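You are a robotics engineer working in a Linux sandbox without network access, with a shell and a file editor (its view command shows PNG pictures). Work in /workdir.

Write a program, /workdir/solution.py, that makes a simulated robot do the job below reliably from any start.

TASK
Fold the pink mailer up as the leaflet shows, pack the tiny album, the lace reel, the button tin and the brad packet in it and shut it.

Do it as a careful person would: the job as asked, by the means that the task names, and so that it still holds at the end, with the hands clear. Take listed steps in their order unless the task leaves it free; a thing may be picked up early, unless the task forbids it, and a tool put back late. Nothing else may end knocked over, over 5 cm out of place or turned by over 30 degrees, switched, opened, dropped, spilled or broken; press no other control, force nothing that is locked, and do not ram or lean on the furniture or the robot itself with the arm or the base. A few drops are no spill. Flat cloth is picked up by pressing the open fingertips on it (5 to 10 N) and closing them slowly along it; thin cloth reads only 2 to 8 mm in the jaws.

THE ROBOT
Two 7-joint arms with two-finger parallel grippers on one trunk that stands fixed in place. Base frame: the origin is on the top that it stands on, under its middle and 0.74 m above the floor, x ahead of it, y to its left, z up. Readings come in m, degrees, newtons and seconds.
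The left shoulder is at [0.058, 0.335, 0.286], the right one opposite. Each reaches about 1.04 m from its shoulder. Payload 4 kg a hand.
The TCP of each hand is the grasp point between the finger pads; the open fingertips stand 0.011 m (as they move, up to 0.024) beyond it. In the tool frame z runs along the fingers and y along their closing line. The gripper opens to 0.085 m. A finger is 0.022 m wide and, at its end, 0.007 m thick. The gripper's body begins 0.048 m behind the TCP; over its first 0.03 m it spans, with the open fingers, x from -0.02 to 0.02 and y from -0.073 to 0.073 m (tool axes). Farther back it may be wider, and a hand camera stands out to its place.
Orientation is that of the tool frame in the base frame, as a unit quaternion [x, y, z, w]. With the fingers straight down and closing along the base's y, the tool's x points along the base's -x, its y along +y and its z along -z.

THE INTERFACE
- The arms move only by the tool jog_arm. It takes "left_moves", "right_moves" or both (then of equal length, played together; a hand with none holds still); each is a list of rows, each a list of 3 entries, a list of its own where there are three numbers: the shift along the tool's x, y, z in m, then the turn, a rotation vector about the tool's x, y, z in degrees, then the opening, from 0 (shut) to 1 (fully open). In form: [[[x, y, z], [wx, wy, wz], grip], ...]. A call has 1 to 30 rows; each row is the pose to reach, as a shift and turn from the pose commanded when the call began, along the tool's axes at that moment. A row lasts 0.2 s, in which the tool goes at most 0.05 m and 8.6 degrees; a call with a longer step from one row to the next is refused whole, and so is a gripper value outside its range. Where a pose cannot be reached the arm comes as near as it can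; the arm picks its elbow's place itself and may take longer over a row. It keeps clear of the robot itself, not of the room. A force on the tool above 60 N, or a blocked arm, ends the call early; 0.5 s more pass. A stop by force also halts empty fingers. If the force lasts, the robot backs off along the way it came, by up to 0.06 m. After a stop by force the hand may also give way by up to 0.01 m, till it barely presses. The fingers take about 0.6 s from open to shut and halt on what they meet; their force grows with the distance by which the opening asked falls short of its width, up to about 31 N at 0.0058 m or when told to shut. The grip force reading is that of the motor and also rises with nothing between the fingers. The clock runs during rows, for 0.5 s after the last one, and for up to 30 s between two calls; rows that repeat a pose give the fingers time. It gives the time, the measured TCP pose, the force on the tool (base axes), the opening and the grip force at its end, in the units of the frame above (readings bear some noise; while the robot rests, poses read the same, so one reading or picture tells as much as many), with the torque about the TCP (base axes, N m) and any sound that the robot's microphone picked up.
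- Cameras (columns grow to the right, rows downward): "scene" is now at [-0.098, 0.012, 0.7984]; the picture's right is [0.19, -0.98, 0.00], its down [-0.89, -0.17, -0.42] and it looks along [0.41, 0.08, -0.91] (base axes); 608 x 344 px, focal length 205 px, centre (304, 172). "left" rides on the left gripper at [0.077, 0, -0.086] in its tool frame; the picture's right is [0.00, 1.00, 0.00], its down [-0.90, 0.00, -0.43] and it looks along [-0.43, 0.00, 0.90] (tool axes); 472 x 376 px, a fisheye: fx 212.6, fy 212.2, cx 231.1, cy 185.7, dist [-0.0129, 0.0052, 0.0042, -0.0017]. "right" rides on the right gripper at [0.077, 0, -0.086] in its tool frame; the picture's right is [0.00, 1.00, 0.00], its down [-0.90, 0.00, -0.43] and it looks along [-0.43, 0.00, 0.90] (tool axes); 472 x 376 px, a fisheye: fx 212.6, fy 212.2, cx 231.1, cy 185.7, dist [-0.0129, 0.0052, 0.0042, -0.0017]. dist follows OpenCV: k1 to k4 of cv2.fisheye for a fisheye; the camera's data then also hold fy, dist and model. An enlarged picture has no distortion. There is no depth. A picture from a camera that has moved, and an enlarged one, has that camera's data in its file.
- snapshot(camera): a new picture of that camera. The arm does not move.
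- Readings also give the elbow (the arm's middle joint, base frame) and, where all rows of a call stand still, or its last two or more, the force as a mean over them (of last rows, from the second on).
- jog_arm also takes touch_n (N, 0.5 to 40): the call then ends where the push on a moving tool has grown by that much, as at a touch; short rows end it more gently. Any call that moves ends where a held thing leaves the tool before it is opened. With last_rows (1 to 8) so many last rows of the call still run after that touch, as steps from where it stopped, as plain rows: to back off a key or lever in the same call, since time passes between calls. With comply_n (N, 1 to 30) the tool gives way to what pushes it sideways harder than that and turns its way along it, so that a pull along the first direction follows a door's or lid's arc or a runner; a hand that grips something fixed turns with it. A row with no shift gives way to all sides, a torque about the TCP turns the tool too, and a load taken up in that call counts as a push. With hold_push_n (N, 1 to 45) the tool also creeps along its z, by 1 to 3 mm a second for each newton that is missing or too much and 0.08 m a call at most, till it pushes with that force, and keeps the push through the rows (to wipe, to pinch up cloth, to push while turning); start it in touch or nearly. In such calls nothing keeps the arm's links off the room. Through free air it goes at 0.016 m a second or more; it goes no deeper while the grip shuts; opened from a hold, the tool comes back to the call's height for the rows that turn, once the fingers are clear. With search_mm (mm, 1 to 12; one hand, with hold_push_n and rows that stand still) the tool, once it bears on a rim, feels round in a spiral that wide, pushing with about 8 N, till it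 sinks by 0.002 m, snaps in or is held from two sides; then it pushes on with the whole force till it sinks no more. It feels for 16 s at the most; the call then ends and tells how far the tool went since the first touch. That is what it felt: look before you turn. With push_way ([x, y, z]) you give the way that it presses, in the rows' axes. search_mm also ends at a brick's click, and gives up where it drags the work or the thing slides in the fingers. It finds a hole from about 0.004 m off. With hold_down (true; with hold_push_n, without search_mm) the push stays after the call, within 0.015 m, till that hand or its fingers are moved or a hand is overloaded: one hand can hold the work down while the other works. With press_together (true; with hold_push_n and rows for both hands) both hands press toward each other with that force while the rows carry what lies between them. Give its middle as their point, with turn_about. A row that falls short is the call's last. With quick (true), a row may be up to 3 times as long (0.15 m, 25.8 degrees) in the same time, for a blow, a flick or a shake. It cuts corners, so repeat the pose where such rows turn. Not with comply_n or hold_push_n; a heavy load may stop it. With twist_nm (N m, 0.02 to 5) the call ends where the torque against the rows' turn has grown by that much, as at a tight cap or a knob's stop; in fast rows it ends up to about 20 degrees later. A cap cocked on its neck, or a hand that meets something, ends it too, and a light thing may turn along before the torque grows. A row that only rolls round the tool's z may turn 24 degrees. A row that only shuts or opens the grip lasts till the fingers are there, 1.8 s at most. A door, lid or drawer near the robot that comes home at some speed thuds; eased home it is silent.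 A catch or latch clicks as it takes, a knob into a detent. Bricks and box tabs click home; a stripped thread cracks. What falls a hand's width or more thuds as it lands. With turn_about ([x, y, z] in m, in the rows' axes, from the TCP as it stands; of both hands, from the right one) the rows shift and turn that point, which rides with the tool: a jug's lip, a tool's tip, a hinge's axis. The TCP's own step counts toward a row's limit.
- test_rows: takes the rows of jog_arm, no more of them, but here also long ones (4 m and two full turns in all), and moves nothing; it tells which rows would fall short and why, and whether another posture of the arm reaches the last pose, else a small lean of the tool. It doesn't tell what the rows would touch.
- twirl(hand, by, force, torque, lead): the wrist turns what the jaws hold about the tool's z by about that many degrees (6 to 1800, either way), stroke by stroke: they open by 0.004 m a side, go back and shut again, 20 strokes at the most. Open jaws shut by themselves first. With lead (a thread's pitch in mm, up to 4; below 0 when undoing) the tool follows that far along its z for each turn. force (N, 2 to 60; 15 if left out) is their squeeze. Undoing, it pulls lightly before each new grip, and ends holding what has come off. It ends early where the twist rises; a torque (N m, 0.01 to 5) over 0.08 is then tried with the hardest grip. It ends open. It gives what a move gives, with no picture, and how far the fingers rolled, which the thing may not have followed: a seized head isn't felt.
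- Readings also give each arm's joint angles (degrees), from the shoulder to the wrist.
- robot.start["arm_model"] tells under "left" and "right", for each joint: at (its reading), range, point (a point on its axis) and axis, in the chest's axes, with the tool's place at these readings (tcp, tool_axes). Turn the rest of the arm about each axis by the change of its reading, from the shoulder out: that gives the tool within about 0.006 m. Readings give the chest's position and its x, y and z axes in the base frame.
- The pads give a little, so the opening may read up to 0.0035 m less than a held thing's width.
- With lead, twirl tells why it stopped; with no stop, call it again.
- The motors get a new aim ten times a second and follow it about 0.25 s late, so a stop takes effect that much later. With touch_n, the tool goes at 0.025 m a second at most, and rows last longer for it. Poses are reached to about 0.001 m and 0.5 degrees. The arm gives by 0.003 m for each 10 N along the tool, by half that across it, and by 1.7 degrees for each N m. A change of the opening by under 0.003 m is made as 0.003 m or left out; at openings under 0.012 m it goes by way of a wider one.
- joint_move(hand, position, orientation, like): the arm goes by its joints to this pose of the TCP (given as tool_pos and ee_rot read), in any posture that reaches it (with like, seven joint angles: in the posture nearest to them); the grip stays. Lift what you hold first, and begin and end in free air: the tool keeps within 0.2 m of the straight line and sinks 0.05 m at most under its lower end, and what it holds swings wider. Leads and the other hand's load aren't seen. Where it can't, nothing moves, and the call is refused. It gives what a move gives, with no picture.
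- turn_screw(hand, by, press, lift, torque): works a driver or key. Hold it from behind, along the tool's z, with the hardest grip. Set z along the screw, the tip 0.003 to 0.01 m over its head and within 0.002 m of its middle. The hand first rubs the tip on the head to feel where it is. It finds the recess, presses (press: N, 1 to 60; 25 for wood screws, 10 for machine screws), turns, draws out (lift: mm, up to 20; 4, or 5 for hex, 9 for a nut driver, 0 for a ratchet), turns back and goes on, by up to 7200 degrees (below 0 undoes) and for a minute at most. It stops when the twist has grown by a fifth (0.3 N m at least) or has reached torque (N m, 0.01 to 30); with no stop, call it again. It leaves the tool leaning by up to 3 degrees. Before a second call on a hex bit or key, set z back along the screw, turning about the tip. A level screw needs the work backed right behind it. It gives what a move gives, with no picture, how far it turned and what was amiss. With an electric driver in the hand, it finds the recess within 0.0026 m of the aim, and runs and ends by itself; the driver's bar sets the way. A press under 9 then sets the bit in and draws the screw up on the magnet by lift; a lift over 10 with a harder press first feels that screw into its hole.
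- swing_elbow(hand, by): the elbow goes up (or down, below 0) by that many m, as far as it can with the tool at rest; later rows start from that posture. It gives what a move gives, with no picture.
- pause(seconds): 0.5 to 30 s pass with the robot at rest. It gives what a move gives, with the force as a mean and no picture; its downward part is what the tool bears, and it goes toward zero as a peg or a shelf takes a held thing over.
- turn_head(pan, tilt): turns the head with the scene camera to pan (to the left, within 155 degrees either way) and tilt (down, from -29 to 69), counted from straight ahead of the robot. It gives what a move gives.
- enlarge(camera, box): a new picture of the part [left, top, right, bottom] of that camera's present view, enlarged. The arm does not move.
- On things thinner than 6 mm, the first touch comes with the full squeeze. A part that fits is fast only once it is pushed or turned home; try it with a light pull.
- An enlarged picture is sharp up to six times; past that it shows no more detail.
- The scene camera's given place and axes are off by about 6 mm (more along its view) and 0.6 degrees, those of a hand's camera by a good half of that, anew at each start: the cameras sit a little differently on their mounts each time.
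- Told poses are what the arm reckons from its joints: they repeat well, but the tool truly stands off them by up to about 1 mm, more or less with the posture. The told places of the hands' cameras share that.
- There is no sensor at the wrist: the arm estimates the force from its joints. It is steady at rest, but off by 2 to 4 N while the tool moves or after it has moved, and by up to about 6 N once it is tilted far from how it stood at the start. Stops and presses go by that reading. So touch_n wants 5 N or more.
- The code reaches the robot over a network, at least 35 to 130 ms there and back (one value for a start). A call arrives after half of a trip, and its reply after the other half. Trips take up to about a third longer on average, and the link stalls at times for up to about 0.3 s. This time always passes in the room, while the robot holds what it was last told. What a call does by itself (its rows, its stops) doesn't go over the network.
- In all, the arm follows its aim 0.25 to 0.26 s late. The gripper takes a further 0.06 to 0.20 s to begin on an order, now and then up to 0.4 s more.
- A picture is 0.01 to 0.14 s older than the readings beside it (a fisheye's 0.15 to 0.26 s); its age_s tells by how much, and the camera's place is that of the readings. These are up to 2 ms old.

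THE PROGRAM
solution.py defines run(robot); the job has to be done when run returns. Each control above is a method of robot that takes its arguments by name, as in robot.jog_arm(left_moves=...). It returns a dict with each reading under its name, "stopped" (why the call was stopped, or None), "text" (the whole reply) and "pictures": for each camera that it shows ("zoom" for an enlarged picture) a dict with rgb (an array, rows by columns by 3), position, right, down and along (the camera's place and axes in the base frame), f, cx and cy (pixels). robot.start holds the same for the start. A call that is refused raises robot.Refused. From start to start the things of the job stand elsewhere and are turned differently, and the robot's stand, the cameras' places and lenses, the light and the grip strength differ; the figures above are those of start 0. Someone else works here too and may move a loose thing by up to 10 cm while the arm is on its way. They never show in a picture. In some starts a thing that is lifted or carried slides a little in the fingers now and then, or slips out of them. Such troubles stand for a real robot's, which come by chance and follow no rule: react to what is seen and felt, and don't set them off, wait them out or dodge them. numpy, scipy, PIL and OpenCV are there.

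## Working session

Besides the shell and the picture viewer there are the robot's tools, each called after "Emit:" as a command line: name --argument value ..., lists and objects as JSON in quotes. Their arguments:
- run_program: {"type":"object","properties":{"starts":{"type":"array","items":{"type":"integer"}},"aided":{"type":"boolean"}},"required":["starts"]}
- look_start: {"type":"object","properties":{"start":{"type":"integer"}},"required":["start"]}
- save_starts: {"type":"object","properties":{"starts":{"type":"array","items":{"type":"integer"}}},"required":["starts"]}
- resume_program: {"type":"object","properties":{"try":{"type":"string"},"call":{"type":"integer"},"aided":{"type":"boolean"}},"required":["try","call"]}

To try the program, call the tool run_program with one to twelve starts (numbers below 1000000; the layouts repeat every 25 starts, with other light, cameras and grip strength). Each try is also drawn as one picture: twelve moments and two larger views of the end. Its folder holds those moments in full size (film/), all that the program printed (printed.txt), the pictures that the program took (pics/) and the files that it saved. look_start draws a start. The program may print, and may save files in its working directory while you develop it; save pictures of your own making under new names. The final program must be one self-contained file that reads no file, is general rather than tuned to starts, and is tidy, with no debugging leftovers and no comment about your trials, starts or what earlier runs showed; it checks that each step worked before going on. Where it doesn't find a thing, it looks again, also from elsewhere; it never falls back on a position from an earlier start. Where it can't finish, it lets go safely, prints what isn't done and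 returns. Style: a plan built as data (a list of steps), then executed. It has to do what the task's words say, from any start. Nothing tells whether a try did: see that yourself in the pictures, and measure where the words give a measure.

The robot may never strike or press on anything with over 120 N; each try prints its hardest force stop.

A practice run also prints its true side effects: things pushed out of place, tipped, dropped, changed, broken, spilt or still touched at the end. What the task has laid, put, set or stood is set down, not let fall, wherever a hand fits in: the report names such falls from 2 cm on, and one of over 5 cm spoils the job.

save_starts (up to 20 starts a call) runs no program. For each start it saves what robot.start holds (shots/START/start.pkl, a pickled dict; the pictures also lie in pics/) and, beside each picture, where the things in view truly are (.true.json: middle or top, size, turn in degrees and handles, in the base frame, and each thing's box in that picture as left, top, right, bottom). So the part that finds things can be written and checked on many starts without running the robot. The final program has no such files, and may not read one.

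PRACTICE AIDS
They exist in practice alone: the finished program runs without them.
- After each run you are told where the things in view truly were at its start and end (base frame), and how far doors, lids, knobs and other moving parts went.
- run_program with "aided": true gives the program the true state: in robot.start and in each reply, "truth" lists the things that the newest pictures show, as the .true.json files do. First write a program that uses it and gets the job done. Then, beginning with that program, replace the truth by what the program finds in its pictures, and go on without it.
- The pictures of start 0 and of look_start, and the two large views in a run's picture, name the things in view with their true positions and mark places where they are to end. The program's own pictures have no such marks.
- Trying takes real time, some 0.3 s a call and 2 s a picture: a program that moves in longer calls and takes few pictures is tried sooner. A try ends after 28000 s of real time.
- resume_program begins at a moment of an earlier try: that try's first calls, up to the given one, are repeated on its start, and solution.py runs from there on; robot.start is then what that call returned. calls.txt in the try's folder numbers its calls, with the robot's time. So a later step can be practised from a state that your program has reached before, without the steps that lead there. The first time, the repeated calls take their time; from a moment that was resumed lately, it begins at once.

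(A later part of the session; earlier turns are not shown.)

```bash
cd /workdir; ls; ls dev; ls runs | tail -5; cat dev/core.py
```

```text
dev
geo.py
montage.py
pics
rect.py
runs
sheet.py
shots
solution.py
start0
tops.py
core.py
dbg.py
e1.py
e10.py
e11.py
e12.py
e13.py
e14.py
e15.py
e16.py
e17.py
e18.py
e19.py
e2.py
e20.py
e3.py
e4.py
e5.py
e6.py
e7.py
e8.py
e9.py
kin.py
lib0.py
070_start13
071_start13
072_start13
073_start13
074_start13
import numpy as np
import cv2
from scipy.spatial.transform import Rotation

# Lengths are in mm and angles in degrees, except at the robot's interface.
X, Y, UP = np.eye(3)
HANDS = ("left", "right")
SHOULDER = {"left": np.array([60.0, 330, 286]), "right": np.array([60.0, -330, 286])}
FULL = 85.0


def vec(*parts):
    return np.array(parts, float)


def unit(v):
    return np.asarray(v, float) / np.linalg.norm(v)


def sin(a):
    return np.sin(np.radians(a))


def cos(a):
    return np.cos(np.radians(a))


def wrap(a):
    return (a + 180) % 360 - 180


def turn(axis, angle):
    return Rotation.from_rotvec(unit(axis) * np.radians(angle)).as_matrix()


def span(a, b, step):
    """Values from a to b, both included, at most one step apart."""
    return np.linspace(a, b, int(np.ceil(abs(b - a) / step)) + 1)


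class Pose:
    """A hand's TCP, its axes and the gap between its fingers."""

    def __init__(self, p, R, gap):
        self.p, self.R, self.gap = np.asarray(p, float), R, gap

    def shifted(self, d):
        return Pose(self.p + d, self.R, self.gap)

    def opened(self, gap):
        return Pose(self.p, self.R, gap)

    @property
    def wrist(self):
        return self.p - self.R[:, 2] * 309.5

    @property
    def tip(self):
        return self.p + self.R[:, 2] * finger_reach(self.gap)


def finger_reach(gap):
    """How far the fingertips stand beyond the TCP."""
    return 24.0 - 0.935 * (56.9 - np.sqrt(57.1 ** 2 - (gap / 2 - 4.9) ** 2))


def tool(point, camera, gap=0.0, lean=(0, 0, 0), pad=None):
    """The pose with the fingertips' middle at point, or the tip of the pad that lies toward `pad`.

    lean points where the hand's body leans to, and its length is the angle from upright.
    """
    angle = np.linalg.norm(lean)
    tilt = turn(np.cross(UP, lean), angle) if angle > 1e-6 else np.eye(3)
    x = unit(camera)
    R = tilt @ np.column_stack([x, np.cross(-UP, x), -UP])
    p = np.asarray(point, float) - R[:, 2] * finger_reach(gap)
    if pad is not None:
        p -= R[:, 1] * np.sign(R[:, 1] @ pad) * gap / 2
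    return Pose(p, R, gap)


def lean_and_heading(R):
    axis = np.cross(UP, -R[:, 2])
    angle = np.arctan2(np.linalg.norm(axis), -R[2, 2])
    tilt = axis * angle / max(np.linalg.norm(axis), 1e-9)
    x = Rotation.from_rotvec(-tilt).apply(R[:, 0])
    return tilt, np.degrees(np.arctan2(x[1], x[0]))


def blend(a, b, t, winding=0):
    """The pose part way from a to b; winding adds whole turns about the upright."""
    (ta, ha), (tb, hb) = lean_and_heading(a.R), lean_and_heading(b.R)
    h = ha + (wrap(hb - ha) + 360 * winding) * t
    upright = np.array([[cos(h), sin(h), 0], [sin(h), -cos(h), 0], [0, 0, -1]])
    return Pose(a.p + (b.p - a.p) * t, Rotation.from_rotvec(ta + (tb - ta) * t).as_matrix() @ upright, b.gap)


def top_elbow(hand, pose):
    d = pose.wrist - SHOULDER[hand]
    reach = np.linalg.norm(d)
    along = np.clip((421 ** 2 - 314 ** 2 + reach ** 2) / (2 * reach), -420, 420)
    return SHOULDER[hand] + d / reach * along + unit(UP - d * d[2] / reach ** 2) * np.sqrt(421 ** 2 - along ** 2)


def posture(hand, pose, elbow=None):
    """Shoulder-to-wrist distance, wrist bend and wrist roll of an arm, by default with its elbow on top."""
    x, y, z = unit(pose.wrist - (top_elbow(hand, pose) if elbow is None else elbow)) @ pose.R
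    return np.linalg.norm(pose.wrist - SHOULDER[hand]), np.degrees(np.arccos(z)), np.degrees(np.arctan2(y, x))


MIRROR = {"left": np.array([-1, 1, 1, 1, 1, 1, 1]), "right": np.array([1, 1, -1, 1, -1, 1, -1])}
LIMIT = vec(175, 126, 175, 145, 175, 117, 175)


def zyz(R, flip=False):
    a, b, c = np.degrees([np.arctan2(R[1, 2], R[0, 2]), np.arccos(np.clip(R[2, 2], -1, 1)), np.arctan2(R[2, 1], -R[2, 0])])
    return wrap(vec(a + 180, -b, c + 180) if flip else vec(a, b, c))


def joints_for(hand, pose, swivel=0.0, flip=False):
    """Joint angles that reach a pose, with the elbow swung this far from the top."""
    line = pose.wrist - SHOULDER[hand]
    swing = turn(line, swivel)
    upper = swing @ unit(top_elbow(hand, pose) - SHOULDER[hand])
    fore = unit(line - 421 * upper)
    hinge = unit(np.cross(upper, fore))
    shoulder = np.column_stack([np.cross(hinge, upper), hinge, upper])
    first = min(zyz(shoulder), zyz(shoulder, True), key=lambda a: abs(a[2]))
    forearm = np.column_stack([np.cross(hinge, fore), hinge, fore])
    return np.r_[first, np.degrees(np.arccos(upper @ fore)), zyz(forearm.T @ pose.R * [-1, -1, 1], flip)] * MIRROR[hand]


class Hands:
    """Moves the two hands through poses given in the base frame."""

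    def __init__(self, robot):
        self.robot = robot
        self.now = robot.start
        self.aim = {}
        for hand in HANDS:
            self.aim[hand] = self.measured(hand)

    def call(self, name, **args):
        reply = getattr(self.robot, name)(**args)
        if "left_tool_pos" in reply:
            self.now = reply
        return reply

    def measured(self, hand):
        return Pose(np.array(self.now[hand + "_tool_pos"]) * 1000,
                    Rotation.from_quat(self.now[hand + "_ee_rot"]).as_matrix(),
                    min(FULL, self.width(hand)))

    def resync(self, hand):
        self.aim[hand] = self.measured(hand).opened(self.aim[hand].gap)

    def width(self, hand):
        return self.now[hand + "_width"] * 1000

    def force(self, hand):
        return np.array(self.now[hand + "_ft_force"])

    def play(self, rows, **options):
        """Runs one pose a row for each hand given; returns why it stopped, or None."""
        (hand, poses), = rows.items()
        while poses:
            a, part, poses = self.aim[hand], poses[:30], poses[30:]
            moves = [[(a.R.T @ (q.p - a.p) / 1000).tolist(),
                      np.degrees(Rotation.from_matrix(a.R.T @ q.R).as_rotvec()).tolist(),
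                      float(np.clip(q.gap / FULL, 0, 1))] for q in part]
            self.aim[hand] = part[-1]
            reply = self.call("jog_arm", **{hand + "_moves": moves}, **options)
            short = any(k.startswith(hand + " hand out of reach") for k in reply)
            if short: print("   SHORT", [reply[k][:110] for k in reply if "out of reach" in k])
            if reply["stopped"] or short:
                if "touch_n" not in options and reply["stopped"]: print("   STOP", reply["stopped"][:90])
                self.resync(hand)
                if "left the tool" not in (reply["stopped"] or ""):
                    return reply["stopped"] or "out of reach"
                poses = self.rows(hand, part[int(reply["stopped"].split()[3]) - 1:] + poses)
        return None

    def rows(self, hand, path, step=48.0, start=None):
        rows, last = [], start or self.aim[hand]
        for pose in path:
            angle = np.degrees(Rotation.from_matrix(last.R.T @ pose.R).magnitude())
            n = max(1, int(np.ceil(max(np.linalg.norm(pose.p - last.p) / step, angle / 8.0) - 1e-6)))
            rows += [blend(last, pose, (i + 1) / n) for i in range(n)]
            last = pose
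        return rows

    def go(self, hand, path, step=48.0, **options):
        return self.play({hand: self.rows(hand, path, step)}, **options)

    def route(self, hand, goal, height):
        """Waypoints up to a height, across with the wrist kept off its stops, and down to the goal."""
        start = self.aim[hand]
        a = start.shifted(UP * max(0, height - start.tip[2]))
        b = goal.shifted(UP * max(0, height - goal.tip[2]))
        roll = posture(hand, start, np.array(self.now[hand + "_elbow"]) * 1000)[2]
        for t in np.linspace(0, 1, 16):
            roll += wrap(posture(hand, blend(a, b, t))[2] - roll)
        winding = int(np.sign(roll)) if abs(roll) > 180 else 0
        if winding:
            winding = -winding
        parts = 6 if winding else 2
        return [a] + [blend(a, b, (i + 1) / parts, winding) for i in range(parts)] + [goal]

    def travel(self, hand, goal, height):
        path = self.route(hand, goal, height)
        self.go(hand, path[:-1])
        self.raise_elbow(hand)
        return self.go(hand, path[-1:])

    def fly(self, hand, goal, height, swivel=0):
        self.go(hand, [self.aim[hand].shifted(UP * max(0, height - self.aim[hand].tip[2])).opened(goal.gap)])
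        over = goal.shifted(UP * max(0, height - goal.tip[2]))
        q = min((joints_for(hand, over, swivel, f) for f in (False, True)), key=lambda q: max(abs(q[4]), abs(q[6])))
        self.call("joint_move", hand=hand, position=(over.p / 1000).tolist(),
                  orientation=Rotation.from_matrix(over.R).as_quat().tolist(), like=q.tolist())
        print("   fly", hand, q.round(), np.round(self.now[hand + "_joint angles"]), self.now["stopped"])
        self.aim[hand] = over
        self.go(hand, [goal])

    def raise_elbow(self, hand):
        """Turning the wrist lets the elbow drift sideways, toward the other arm; this puts it back on top."""
        sag = top_elbow(hand, self.aim[hand])[2] - self.now[hand + "_elbow"][2] * 1000
        if sag > 6:
            self.call("swing_elbow", hand=hand, by=0.3)

    def wait(self, seconds):
        self.call("pause", seconds=seconds)

    def press(self, hand, force):
        """Bears down with a hand that is nearly in touch, and keeps doing so."""
        return self.play({hand: [self.aim[hand]] * 4}, hold_push_n=force, hold_down=True)

    def let_up(self, hand, by=30.0):
        self.go(hand, [self.aim[hand].shifted(UP * by)], step=15)
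        self.resync(hand)


class Frame:
    """A place and heading on the table; calling it carries a pose or point into the base frame."""

    def __init__(self, x, y, yaw):
        self.c, self.yaw, self.R = vec(x, y, 0), yaw, turn(UP, yaw)

    def __call__(self, thing):
        if isinstance(thing, Pose):
            return Pose(self.c + self.R @ thing.p, self.R @ thing.R, thing.gap)
        if isinstance(thing, list):
            return [self(t) for t in thing]
        return np.asarray(thing, float) @ self.R.T + self.c

    def local(self, point):
        return (np.asarray(point, float) - self.c) @ self.R
```

```bash
cd /workdir; cat dev/dbg.py; for f in e2 e9 e10 e11; do echo "#### $f"; cat dev/$f.py; done
```

```text
class Dbg:
    def __init__(s,robot,gaps=None):
        s.h=Hands(robot); s.T={}; s.scene=None
        for k,g in (gaps or {}).items(): s.h.aim[k].gap=g
        for k in HANDS:
            if s.h.aim[k].gap<2: s.h.aim[k].gap=0
    def note(s,r):
        s.fresh=[]
        for t in r.get('truth') or []:
            n=t['name'].replace('pink mailer ',''); s.T[n]=t; s.fresh.append(n)
        return r
    def snap(s,cam='scene'):
        r=s.note(s.h.call('snapshot',camera=cam))
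        if cam=='scene': s.scene=r['pictures']['scene']
        return r
    def fit(s):
        V={'front wall':(0,-66.5),'back wall':(0,66.4),'right outer wall':(108.4,0),'left outer wall':(-108.4,0)}
        A=[(0,0)];B=[s.T['pink mailer']['centre'][:2]]
        for n in s.fresh:
            if n in V: A.append(V[n]);B.append(s.T[n]['pivot'][:2])
        A=np.array(A);B=np.array(B)*1000;a=A-A.mean(0);c=B-B.mean(0)
        th=np.degrees(np.arctan2((a[:,0]*c[:,1]-a[:,1]*c[:,0]).sum(),(a*c).sum())) if len(A)>3 else s.T['pink mailer']['yaw']
        s.F=Frame(*(B.mean(0)-turn(UP,th)[:2,:2]@A.mean(0)),th); return s.F
    def see(s):
        s.snap(); return s.fit()
    def zoom(s,P=(0,0,30),half=60):
        if s.scene is None: s.see()
        c=s.scene; d=s.F(P)/1000-c['position']; z=d@c['along']
        u=c['cx']+c['f']*(d@c['right'])/z; v=c['cy']+c['f']*(d@c['down'])/z
        return s.note(s.h.call('enlarge',camera='scene',box=[int(u-half),int(v-half*.56),int(u+half),int(v+half*.56)]))
    def A(s,tag,P=(0,0,30),half=70):
        s.zoom(P,half); m=s.T['pink mailer']
        o=f"{tag} t={s.h.now['time_s']:.0f} {np.round(np.array(m['centre'])*1000).astype(int).tolist()} {m['yaw']} {m['tilt']} "+' '.join(''.join(w[0] for w in n.split())+'=%.0f'%s.T[n]['now'] for n in sorted(s.fresh) if 'now' in s.T[n] and abs(s.T[n]['now'])>1.4)
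        for h in HANDS: o+=f" |{h[0]} F={np.round(s.F.R.T@s.h.force(h)).astype(int).tolist()}"
        if 'heard' in str(s.h.now.keys()): o+=' HEARD'
        print(o)
    def J(s):
        for h in HANDS: print('  ',h,np.round(s.h.now[h+'_joint angles']).astype(int).tolist(),np.round(posture(h,s.h.measured(h),np.array(s.h.now[h+'_elbow'])*1000)).tolist(),np.round(posture(h,s.h.measured(h))).tolist())
_call=Hands.call
def _c(self,name,**a):
    before={k:v for k,v in self.now.items() if k!='pictures'}
    r=_call(self,name,**a)
    if name in ('jog_arm','joint_move','swing_elbow'):
        import pickle
        with open('moves.pkl','ab') as f: pickle.dump((name,a,before,{k:v for k,v in r.items() if k!='pictures'}),f)
    for k in r:
        if 'sound' in k or 'heard' in k or 'micro' in k: print('   SOUND',k,r[k])
    return r
Hands.call=_c
def arc(hinge,out,a,r): return np.asarray(hinge,float)+out*r*cos(a)+UP*r*sin(a)
def names(d,keys):
    d.zoom(*d.view); o=''
    for n in sorted(d.fresh):
        k=''.join(w[0] for w in n.split())
        if k in keys.split(): o+=f" {k}={d.T[n]['now']:.0f}"
    return o
def dirn(s,a): return s*X*cos(a)+UP*sin(a)
def rep(d,a,hand,keys='fw bw l rfe lfe rbe lbe rlw llw tf low lwt liw row rwt riw'):
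    h=d.h; o=names(d,keys); F=d.F
    o=' '.join(w for w in o.split() if abs(float(w.split('=')[1]))>1.5)
    print(a,o,'F',np.round(F.R.T@h.force(hand)).astype(int),'err',np.round(F.local(h.measured(hand).tip)-F.local(h.aim[hand].tip)).astype(int),[int(v*1000) for v in d.T['pink mailer']['centre']],d.T['pink mailer']['yaw'])
#### e2
def arc(hinge,out,a,r): return np.asarray(hinge,float)+out*r*cos(a)+UP*r*sin(a)
def front(d):
    h=d.h; F=d.see()
    out=-Y; hinge=vec(-25,-66.5,0); cam=-X
    hook=lambda a,r,z=0: F(tool(arc(hinge,out,a,r)+UP*z,cam,85,out*(8-a/3),out))
    h.travel('right',hook(0,75,20),100)
    h.travel('left',F(tool((0,45,4),Y,0,Y*10)),50); d.J()
    h.press('left',35); F=d.see(); d.A('held')
    h.go('right',[hook(0,71,5),hook(0,70,-.3)],step=20)
    h.go('right',[hook(0,53,-.3)]*2+[hook(a,53) for a in span(5,65,5)],step=5); d.A('hooked')
    push=lambda a,r,g=25: F(tool(arc(hinge,out,a,r),cam,g,out*25,out))
    h.go('right',[hook(65,80),push(40,100),push(8,80)]+[push(a,54) for a in span(10,165,10)],step=20); d.A('over')
    h.go('right',[push(a,56) for a in span(165,75,15)]+[push(75,90)]); d.A('free')
    h.let_up('left')
def run(robot):
    d=Dbg(robot); front(d)
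#### e9
def run(robot):
    d=Dbg(robot); h=d.h; F=d.see(); d.view=((0,0,40),60)
    def rep(a,hand='left'): d.zoom(*d.view); print(a,names(d,'fw bw l rfe lfe rbe lbe rlw llw tf'),np.round(F.R.T@h.force(hand)),np.round(F.local(h.measured(hand).tip)-F.local(h.aim[hand].tip),1),d.T['pink mailer']['centre'],d.T['pink mailer']['yaw'])
    h.travel('left',F(tool((-55,-100,100),-X,0,-X*15)),100); h.travel('right',F(tool((55,45,4),X,0,X*10)),100); h.press('right',30); F=d.see()
    P=lambda a,r=50: F(tool(arc(vec(-55,-66.5,1.5),-Y,a,r)+1.5*(-Y*sin(a)-UP*cos(a))-Y*12*min(1,3*sin(a)),-X,0,-X*15-Y*np.interp(a,[60,130],[15,0])))
    h.travel('left',P(40),100); d.J()
    h.go('left',[P(a) for a in span(40,150,10)]); rep(150)
    h.go('left',[P(160)]); rep(160)
    h.go('left',[P(170)]); rep(170)
    h.wait(2)
    h.go('left',[P(a) for a in span(170,60,15)]); rep('free')
    h.go('left',[P(a) for a in span(60,170,15)]); h.wait(10); rep(170)
    h.go('left',[P(a) for a in span(170,60,15)]); rep('free10')
    h.wait(5); rep('later')
#### e10
def run(robot):
    d=Dbg(robot); h=d.h; F=d.see(); d.view=((0,20,60),90)
    h.let_up('right'); h.travel('right',F(tool((200,100,100),-X,0,X*40)),100)
    h.travel('left',F(tool((-30,-10,4),-X,0,-X*10)),110); h.press('left',30); F=d.see()
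    hinge=vec(70,66.5,1.5)
    push=lambda a,dx=0: F(tool(arc(hinge,Y,a,np.interp(a,[30,100,135],[155,115,52]))+X*dx+Y*12*np.interp(a,[60,110],[0,1]),-X,0,X*np.interp(a,[60,100,140],[62,45,20])+Y*np.interp(a,[0,70,150],[0,18,12])))
    h.travel('right',push(-22,dx=110),100)
    h.go('right',[push(a) for a in span(-22,95,10)]); rep(d,95,'right')
    h.go('right',[push(a) for a in span(95,25,10)]); rep(d,25,'right')
    h.let_up('left')
    h.travel('left',F(tool((-212,0,4),-X,0,-X*8)),100); h.press('left',35); F=d.see()
    h.go('right',[push(a) for a in span(25,110,10)]); rep(d,110,'right')
    h.go('right',[push(a) for a in span(110,140,5)]); rep(d,140,'right')
    h.go('right',[push(150)]); rep(d,150,'right')
    h.go('right',[push(160)]); rep(d,160,'right'); d.J()
    h.wait(20); rep(d,160,'right')
    h.go('right',[push(a) for a in span(160,60,10)]+[push(60,dx=120)]); d.view=((0,0,60),110); rep(d,'free','right')
    h.let_up('left'); d.snap('left'); d.snap('right'); print({n:t['now'] for n,t in d.T.items() if 'now' in t})
#### e11
def ear(F,s,w,a,r=44,z=14):
    H=vec(s*105,w*66.5,0)
    e=s*X*cos(a)-w*Y*sin(a); n=-s*X*sin(a)-w*Y*cos(a)
    lean=s*X*np.interp(a,[0,60,150],[50,45,10])-Y*np.interp(a,[0,90],[0,24]) if w>0 else s*X*8-n*10
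    return F(tool(H+r*e-13*n+UP*(z+(np.interp(a,[40,120],[18,0]) if w>0 else 0)),s*X,0,lean))
def ears(d,s,hand):
    h=d.h; F=d.see(); d.view=((s*90,0,50),45)
    for w,a0 in ((1,-35),(-1,-65)):
        P=lambda a,**k: ear(F,s,w,a,**k)
        if w>0: h.travel(hand,P(a0,r=110),110)
        else: h.go(hand,[P(-10,r=90,z=100),P(a0,z=100),P(a0)])
        h.go(hand,[P(a) for a in span(a0,155,15)]); rep(d,155,hand)
        h.wait(3)
        h.go(hand,[P(a) for a in span(155,60,15)]+[P(60,r=75)]); rep(d,'free',hand)
        h.go(hand,[P(60,r=75,z=100)])
def run(robot):
    d=Dbg(robot); h=d.h; F=d.see()
    h.go('left',[F(tool((-212,0,100),-X,0,-X*15))])
    h.go('right',[F(tool((220,100,130),-X,0,X*40)),F(tool((220,-20,130),-X,0,X*15))])
    h.travel('right',F(tool((45,-8,4),X,0,X*10)),120); h.press('right',30)
    ears(d,-1,'left')
```

```bash
cd /workdir; for f in e13 e14 e16 e17 e18 e19 e20; do echo "#### $f"; cat dev/$f.py; done; cat /tmp/k2.py
```

```text
#### e13
def run(robot):
    d=Dbg(robot,dict(left=0,right=0)); h=d.h; F=d.see(); s=-1; hand='left'; d.view=((-20,20,80),70)
    P=lambda x,y,z,l=15: F(tool((x,y,z),-X,0,-X*l))
    rep(d,'s',hand)
    h.go(hand,[P(-150,-105,100),P(-80,-105,100),P(-80,-105,45),P(-80,-76,45)],step=25); rep(d,'push',hand)
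    h.go(hand,[P(-80,-105,45),P(-80,-105,100)]); rep(d,'free',hand)
    h.go(hand,[P(-200,-60,120),P(-220,150,160,40),P(-80,150,160,40),P(-80,90,160,40)]); rep(d,'push',hand)
    for y in (75,60,50):
        h.go(hand,[P(-80,y,160,40)]); rep(d,y,hand)
    h.go(hand,[P(-80,150,160,40)]); rep(d,'free',hand); h.wait(5); rep(d,'free',hand)
    h.go(hand,[P(-220,150,160,40),P(-260,0,100)])
#### e14
def hook(d,s,hand):
    h=d.h; F=d.see(); out=s*X; d.view=((s*130,0,50),50)
    hk=lambda a,r,z=0,l=8: F(tool(arc(vec(s*176.6,0,0),out,a,r)+UP*z,Y,40,out*l,out))
    h.travel(hand,hk(0,80,20),100)
    h.go(hand,[hk(0,75,5),hk(0,74,-.3)],step=20)
    h.go(hand,[hk(0,57,-.3)]*2+[hk(a,57) for a in span(5,60,5)],step=5); rep(d,'hooked',hand)
    h.go(hand,[hk(55,80,0,15),hk(40,100,0,15)]); rep(d,'free',hand)
def side(d,s,hand,y0=-18,ly=12):
    h=d.h; F=d.see(); out=s*X; d.view=((s*110,0,50),45); cam=Y
    def P(c,lean,gap=0,back=1,ly=ly):
        p=tool(c,cam,gap,out*lean-Y*ly,-out)
        return F(p.shifted(p.R[:,1]*np.sign(p.R[:,1]@out)*9*back))
    lift=lambda a,r: P(arc(vec(s*108.4,y0,0),out,a,r),np.interp(a,[30,100],[45,22]),ly=np.interp(a,[20,70],[0,ly]))
    def roll(a,gap,r=45):
        c=vec(s*105,y0,70)+r*dirn(s,a)+3*dirn(s,a-90)
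        return P(c,np.interp(a,[90,180,230],[25,5,0]),gap,np.clip(2*cos(a-90),0,1))
    h.travel(hand,lift(8.3,112).shifted(F.R@out*45),60)
    h.go(hand,[lift(a,112) for a in span(8.3,40,6)],step=20); rep(d,40,hand)
    h.go(hand,[lift(a,112) for a in span(40,105,8)],step=25); rep(d,'up',hand)
    for a,g in ((140,0),(155,10),(160,35),(165,62),(185,62),(200,60),(215,54),(228,46)):
        if h.go(hand,[roll(a,g)],step=10): rep(d,a,hand); break
        if a in (165,200,228): rep(d,(a,round(h.width(hand))),hand)
    sq=lambda g,z,o=0: F(tool(vec(s*(110.5-o),y0,z),cam,g,-Y*ly,out))
    for g,z in ((36,31),(28,28),(20,26),(12,25)):
        h.go(hand,[sq(g,z)]*2); rep(d,(g,round(h.width(hand),1)),hand)
    h.go(hand,[sq(0,25,5)]*4); rep(d,(0,round(h.width(hand),1)),hand)
def run(robot):
    d=Dbg(robot,dict(left=0,right=0)); hook(d,-1,'left'); side(d,-1,'left')
#### e16
def ear(F,s,w,a,r=44,z=14):
    H=vec(s*105,w*66.5,0)
    e=s*X*cos(a)-w*Y*sin(a); n=-s*X*sin(a)-w*Y*cos(a)
    lean=s*X*np.interp(a,[0,60,150],[50,45,10])-Y*np.interp(a,[0,90],[0,24]) if w>0 else s*X*8-n*10
    return F(tool(H+r*e-13*n+UP*(z+(np.interp(a,[40,120],[18,0]) if w>0 else 0)),s*X,0,lean))
def ears(d,s,hand):
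    h=d.h; F=d.see(); d.view=((s*90,0,50),45)
    for w,a0 in ((1,-35),(-1,-65)):
        P=lambda a,**k: ear(F,s,w,a,**k)
        if w>0: h.travel(hand,P(a0,r=110),110)
        else: h.go(hand,[P(-10,r=90,z=100),P(a0,z=100),P(a0)])
        h.go(hand,[P(a) for a in span(a0,155,15)]); rep(d,155,hand)
        h.wait(3)
        h.go(hand,[P(a) for a in span(155,60,15)]+[P(60,r=75)]); rep(d,'free',hand)
        h.go(hand,[P(60,r=75,z=100)])
def hook(d,s,hand):
    h=d.h; F=d.see(); out=s*X; d.view=((s*130,0,50),50)
    hk=lambda a,r,z=0,l=8: F(tool(arc(vec(s*176.6,0,0),out,a,r)+UP*z,Y,40,out*l,out))
    h.travel(hand,hk(0,80,20),100)
    h.go(hand,[hk(0,75,5),hk(0,74,-.3)],step=20)
    h.go(hand,[hk(0,57,-.3)]*2+[hk(a,57) for a in span(5,60,5)],step=5); rep(d,'hooked',hand)
    h.go(hand,[hk(55,80,0,15),hk(40,100,0,15)]); rep(d,'free',hand)
def side(d,s,hand,y0=-18,ly=12):
    h=d.h; F=d.see(); out=s*X; d.view=((s*110,0,50),45); cam=Y
    def P(c,lean,gap=0,back=1,ly=ly):
        p=tool(c,cam,gap,out*lean-Y*ly,-out)
        return F(p.shifted(p.R[:,1]*np.sign(p.R[:,1]@out)*9*back))
    lift=lambda a,r: P(arc(vec(s*108.4,y0,0),out,a,r),np.interp(a,[30,100],[45,22]),ly=np.interp(a,[20,70],[0,ly]))
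    def roll(a,gap,r=45):
        c=vec(s*105,y0,70)+r*dirn(s,a)+3*dirn(s,a-90)
        return P(c,np.interp(a,[90,180,230],[25,5,0]),gap,np.clip(2*cos(a-90),0,1))
    h.travel(hand,lift(8.3,112).shifted(F.R@out*45),60)
    h.go(hand,[lift(a,112) for a in span(8.3,40,6)],step=20); rep(d,40,hand)
    h.go(hand,[lift(a,112) for a in span(40,105,8)],step=25); rep(d,'up',hand)
    for a,g in ((140,0),(155,10),(160,35),(165,62),(185,62),(200,60),(215,54),(228,46)):
        if h.go(hand,[roll(a,g)],step=10): rep(d,a,hand); break
        if a in (228,): rep(d,(a,round(h.width(hand))),hand)
    sq=lambda g,z,x=110.5,y=y0,l=ly: F(tool(vec(s*x,y,z),cam,g,-Y*l,out))
    h.go(hand,[sq(36,31),sq(28,28),sq(20,26),sq(14,25,112),sq(14,25,112)]); rep(d,'sq',hand)
    pr=lambda g,z: F(tool(vec(s*105,5,z),Y,g,-Y*36))
    h.go(hand,[pr(14,28)]); d.J()
    h.go(hand,[pr(12,28)]*2+[pr(12,12)]+[pr(8.5,12)]*3); rep(d,(12,round(h.width(hand),1)),hand)
    for z in range(2,-14,-3):
        h.go(hand,[pr(8.5,z)]*2); rep(d,(z,round(h.width(hand),1)),hand)
        if 'heard' in h.now or h.force(hand)[2]>52: break
    h.go(hand,[pr(40,25)]*3); rep(d,'open',hand)
    h.go(hand,[pr(40,100)]); rep(d,'up',hand)
def run(robot):
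    d=Dbg(robot,dict(left=0,right=0)); h=d.h; F=d.see()
    h.let_up('right'); h.travel('right',F(tool((200,-20,130),X,0,X*15)),110)
    g=lambda z,gap: tool((-105,-15,z),Y,gap,-Y*12)
    h.go('left',[F(g(100,40)),F(g(35,40))]+[F(g(35,0))]*4)
    G=Frame(425,-15,-90); h.go('left',[G(g(36,0))],step=25); h.go('left',[G(g(36,40))]*3+[G(g(100,40))]); F=d.see(); print(F.c,F.yaw)
    h.travel('left',F(tool((-45,-8,4),-X,0,-X*10)),120); h.press('left',30)
    ears(d,1,'right')
    hand='right'; P=lambda x,y,z,l=15: F(tool((x,y,z),X,0,X*l))
    h.go(hand,[P(150,-105,100),P(80,-105,100),P(80,-105,45),P(80,-76,45)],step=25); rep(d,'push',hand)
    h.go(hand,[P(80,-105,45),P(80,-105,100)]); rep(d,'free',hand)
    h.go(hand,[P(200,-60,120),P(220,150,160,40),P(80,150,160,40),P(80,75,160,40)]); rep(d,'push',hand)
    h.go(hand,[P(80,150,160,40)]); rep(d,'free',hand)
    h.go(hand,[P(220,150,160,40),P(260,0,100)])
    hook(d,1,'right'); side(d,1,'right')
#### e17
def run(robot):
    d=Dbg(robot,dict(left=0,right=14)); h=d.h; F=d.see(); s=1; hand='right'; d.view=((s*110,0,50),35)
    pr=lambda g,z: F(tool(vec(s*105,5,z),Y,g,-Y*36))
    h.go(hand,[pr(8,28)]*4); rep(d,(28,round(h.width(hand),1),h.now['right_gripper_force']),hand)
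    h.go(hand,[pr(8,12)],step=4)
    for z in range(8,-14,-3):
        h.go(hand,[pr(8,z)]*2); heard='heard' in h.now; rep(d,(z,round(h.width(hand),1)),hand)
        if heard or h.force(hand)[2]>52: break
    h.go(hand,[pr(30,25)]*3); rep(d,'open',hand)
    h.go(hand,[pr(30,100)]); rep(d,'up',hand)
    h.let_up('left'); h.go('left',[F(tool((-45,-8,120),-X,0,-X*10)),F(tool((-200,-8,150),-X,0,-X*10))]); d.zoom((0,0,60),70)
#### e18
def corner(th): return vec(0,66.5-129.7*sin(th),66.5+129.7*cos(th))
def along(a): return vec(0,-sin(a),cos(a))
def tuckgrip(s,phi,gap,out=0,th=0):
    t=along(th+phi); z=-s*X; R=np.column_stack([-t,np.cross(z,-t),z])
    return Pose(corner(th)+30*t+s*X*(64+out)-z*finger_reach(gap),R,gap)
def wing(s,a,r=44,z=132):
    e=s*X*cos(a)-Y*sin(a); n=-s*X*sin(a)-Y*cos(a)
    return tool(vec(s*97,66.5,z)+r*e-13*n,s*X,0,s*X*np.interp(a,[0,90,150],[30,45,45])-Y*np.interp(a,[0,90,150],[0,10,30]))
def run(robot):
    d=Dbg(robot,dict(left=0,right=30)); h=d.h; F=d.see(); s=-1; hand='left'; d.view=((0,20,130),90)
    h.travel('right',F(tool((114,-45,70),X,0,X*8)),100); h.press('right',35); F=d.see(); rep(d,'held','right')
    h.travel(hand,F(tuckgrip(s,0,40,60)),230); d.J()
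    h.go(hand,[F(tuckgrip(s,0,40))]+[F(tuckgrip(s,0,0))]*4); rep(d,('grip',round(h.width(hand),1)),hand)
    for a,b in ((0,40),(40,80),(80,105),(105,125)):
        h.go(hand,[F(tuckgrip(s,p,0)) for p in span(a,b,7)]); rep(d,(b,round(h.width(hand),1)),hand)
    d.J()
    h.go(hand,[F(tuckgrip(s,p,0)) for p in span(125,65,7)]+[F(tuckgrip(s,65,30))]*3); rep(d,'open',hand)
    h.go(hand,[F(tuckgrip(s,65,30,110))]); rep(d,'free',hand)
    F=d.see()
    h.travel(hand,F(wing(s,-35,r=100)),132); d.J()
    h.go(hand,[F(wing(s,a)) for a in span(-35,90,12)]); rep(d,90,hand)
    h.go(hand,[F(wing(s,a)) for a in span(90,155,12)]); rep(d,155,hand); d.J()
    h.go(hand,[F(wing(s,a)) for a in span(155,60,12)]+[F(wing(s,60,90))]); rep(d,'free',hand)
#### e19
def corner(th): return vec(0,66.5-129.7*sin(th),66.5+129.7*cos(th))
def along(a): return vec(0,-sin(a),cos(a))
def tuckgrip(s,phi,gap,out=0,th=0):
    t=along(th+phi); z=-s*X; R=np.column_stack([-t,np.cross(z,-t),z])
    return Pose(corner(th)+30*t+s*X*(64+out)-z*finger_reach(gap),R,gap)
def wing(s,a,r=44,z=132):
    e=s*X*cos(a)-Y*sin(a); n=-s*X*sin(a)-Y*cos(a)
    return tool(vec(s*97,66.5,z)+r*e-13*n,s*X,0,s*X*np.interp(a,[0,90,150],[30,45,45])-Y*np.interp(a,[0,90,150],[0,10,30]))
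def straddle(th,phi,a,b,x=25,off=0):
    p1=corner(th)-a*along(th)+(1.5+off)*along(th-90); p2=corner(th)+b*along(th+phi)+(1.5+off)*along(th+phi-90)
    d=p2-p1; lean=np.degrees(np.arctan2(-d[2],-d[1]))
    return tool((p1+p2)/2+X*x,-X,np.linalg.norm(d),-Y*lean)
def run(robot):
    d=Dbg(robot,dict(left=0,right=0)); h=d.h; F=d.see(); s=-1; hand='left'; d.view=((0,0,110),90)
    S=lambda *a,**k: F(straddle(*a,**k))
    P=lambda th,a,g=70,l=-10: F(tool(corner(th)-a*along(th)+1.5*along(th-90)+X*25,-X,g,Y*-l,Y))
    h.let_up('right'); F=d.see()
    h.fly('right',F(tool((106,0,70),Y,35,X*55,-X)),130)
    h.play({'right':[h.aim['right']]*4},hold_push_n=25,hold_down=True,push_way=(h.aim['right'].R.T@-UP).tolist()); F=d.see(); rep(d,('held',h.width('right')),'right')
    h.fly(hand,P(-6,25,85,-20),290)
    h.go(hand,[P(t,25,85,-20) for t in span(-6,32,6)],step=15); rep(d,32,hand)
    if h.force(hand)@h.force(hand)>100: return
    h.go(hand,[S(32,63,45,45)],step=8); rep(d,'on',hand)
    h.go(hand,[S(t,63,45,42) for t in span(32,45,5)],step=15); rep(d,45,hand)
    h.go(hand,[S(45,p,45,np.interp(p,[60,110],[42,33])) for p in span(63,110,5)]); rep(d,(45,110),hand)
    for t in (55,63,68,72):
        if h.go(hand,[S(t,110,45,33)],step=6) or h.force(hand)@h.force(hand)>900: rep(d,'jam',hand); return
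        rep(d,(t,110),hand)
    d.J()
    P=lambda th,a,g=70,l=-10: F(tool(corner(th)-a*along(th)+1.5*along(th-90)+X*25,-X,g,Y*-l,Y))
    h.go(hand,[P(72,45,56,10),P(72,40,65,0),P(73,30,65,-8)],step=6); rep(d,'free tuck',hand)
    for t in (80,86,90,93):
        h.go(hand,[P(t,30,65,-8)],step=6); rep(d,t,hand)
    h.go(hand,[P(93,30,65,-8).shifted(UP*100)],step=15); rep(d,'up',hand)
    h.wait(10); rep(d,'later',hand); d.zoom((0,0,60),60)
#### e20
def corner(th): return vec(0,66.5-129.7*sin(th),66.5+129.7*cos(th))
def along(a): return vec(0,-sin(a),cos(a))
def tuckgrip(s,phi,gap,out=0,th=0):
    t=along(th+phi); z=-s*X; R=np.column_stack([-t,np.cross(z,-t),z])
    return Pose(corner(th)+30*t+s*X*(64+out)-z*finger_reach(gap),R,gap)
def wing(s,a,r=44,z=132):
    e=s*X*cos(a)-Y*sin(a); n=-s*X*sin(a)-Y*cos(a)
    return tool(vec(s*97,66.5,z)+r*e-13*n,s*X,0,s*X*np.interp(a,[0,90,150],[30,45,45])-Y*np.interp(a,[0,90,150],[0,10,30]))
def straddle(th,phi,a,b,x=25,off=0):
    p1=corner(th)-a*along(th)+(1.5+off)*along(th-90); p2=corner(th)+b*along(th+phi)+(1.5+off)*along(th+phi-90)
    d=p2-p1; lean=np.degrees(np.arctan2(-d[2],-d[1]))
    return tool((p1+p2)/2+X*x,-X,np.linalg.norm(d),-Y*lean)
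def run(robot):
    d=Dbg(robot,dict(left=0,right=0)); h=d.h; F=d.see(); s=-1; hand='left'; d.view=((0,0,110),90)
    S=lambda *a,**k: F(straddle(*a,**k))
    P=lambda th,a,g=70,l=-10: F(tool(corner(th)-a*along(th)+1.5*along(th-90)+X*25,-X,g,Y*-l,Y))
    h.aim['right'].gap=35; h.aim['left'].gap=50
    for t in (63,68,73):
        if h.go(hand,[S(t,110,45,33)],step=6) or h.force(hand)@h.force(hand)>900: rep(d,'jam',hand); return
        rep(d,(t,110),hand)
    d.J()
    P=lambda th,a,g=70,l=-10: F(tool(corner(th)-a*along(th)+1.5*along(th-90)+X*25,-X,g,Y*-l,Y))
    h.go(hand,[P(72,45,56,10),P(72,40,65,0),P(73,30,65,-8)],step=6); rep(d,'free tuck',hand)
    for t in (80,86,90,93):
        h.go(hand,[P(t,30,65,-8)],step=6); rep(d,t,hand)
    h.go(hand,[P(93,30,65,-8).shifted(UP*100)],step=15); rep(d,'up',hand)
    h.wait(10); rep(d,'later',hand); d.zoom((0,0,60),60)
import pickle,glob,sys
exec(open('dev/core.py').read())
def load(f):
    with open(f,'rb') as h:
        while True:
            try: yield pickle.load(h)
            except EOFError: return
LINK=[0,0,421,0,314,0,309.5]
def fk(a):
    R=np.eye(3);p=np.zeros(3);P=[];A=[]
    for i in range(7):
        k=2-i%2; P.append(p); A.append(R[:,k]); R=R@turn(np.eye(3)[k],a[i]) if a[i] else R; p=p+R[:,2]*LINK[i]
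    return p,R*[-1,-1,1],np.array(P),np.array(A)
def sim(hand,q,rows,W,pull=0):
    a=q*MIRROR[hand]; p0,R0,_,_=fk(a)
    for s,w,g in rows:
        p=p0+R0@np.array(s)*1000; R=R0@Rotation.from_rotvec(np.radians(w)).as_matrix()
        for it in range(3):
            t,Q,P,A=fk(a); e=np.r_[(p-t)/1000,Rotation.from_matrix(R@Q.T).as_rotvec()]/(3-it if it<2 else 1)
            J=np.vstack([np.cross(A,t-P).T/1000,A.T]); Ji=(W[:,None]*J.T)@np.linalg.inv(J@(W[:,None]*J.T)+1e-6*np.eye(6))
            a=a+np.degrees(Ji@e)
    return a*MIRROR[hand]
for f in sorted(glob.glob('runs/07*/moves.pkl')):
    for n,a,b,r in load(f):
        if n!='jog_arm' or r['stopped'] or 'hold_push_n' in a: continue
        for h in HANDS:
            if h+'_moves' in a:
                q0=np.array(b[h+'_joint angles']);q1=np.array(r[h+'_joint angles'])
                if abs(q1-q0).max()>20:
                    q=sim(h,q0,a[h+'_moves'],np.ones(7))
                    print(h,len(a[h+'_moves']),q0.round().astype(int),(q1-q0).round().astype(int),(q-q1).round().astype(int))
```

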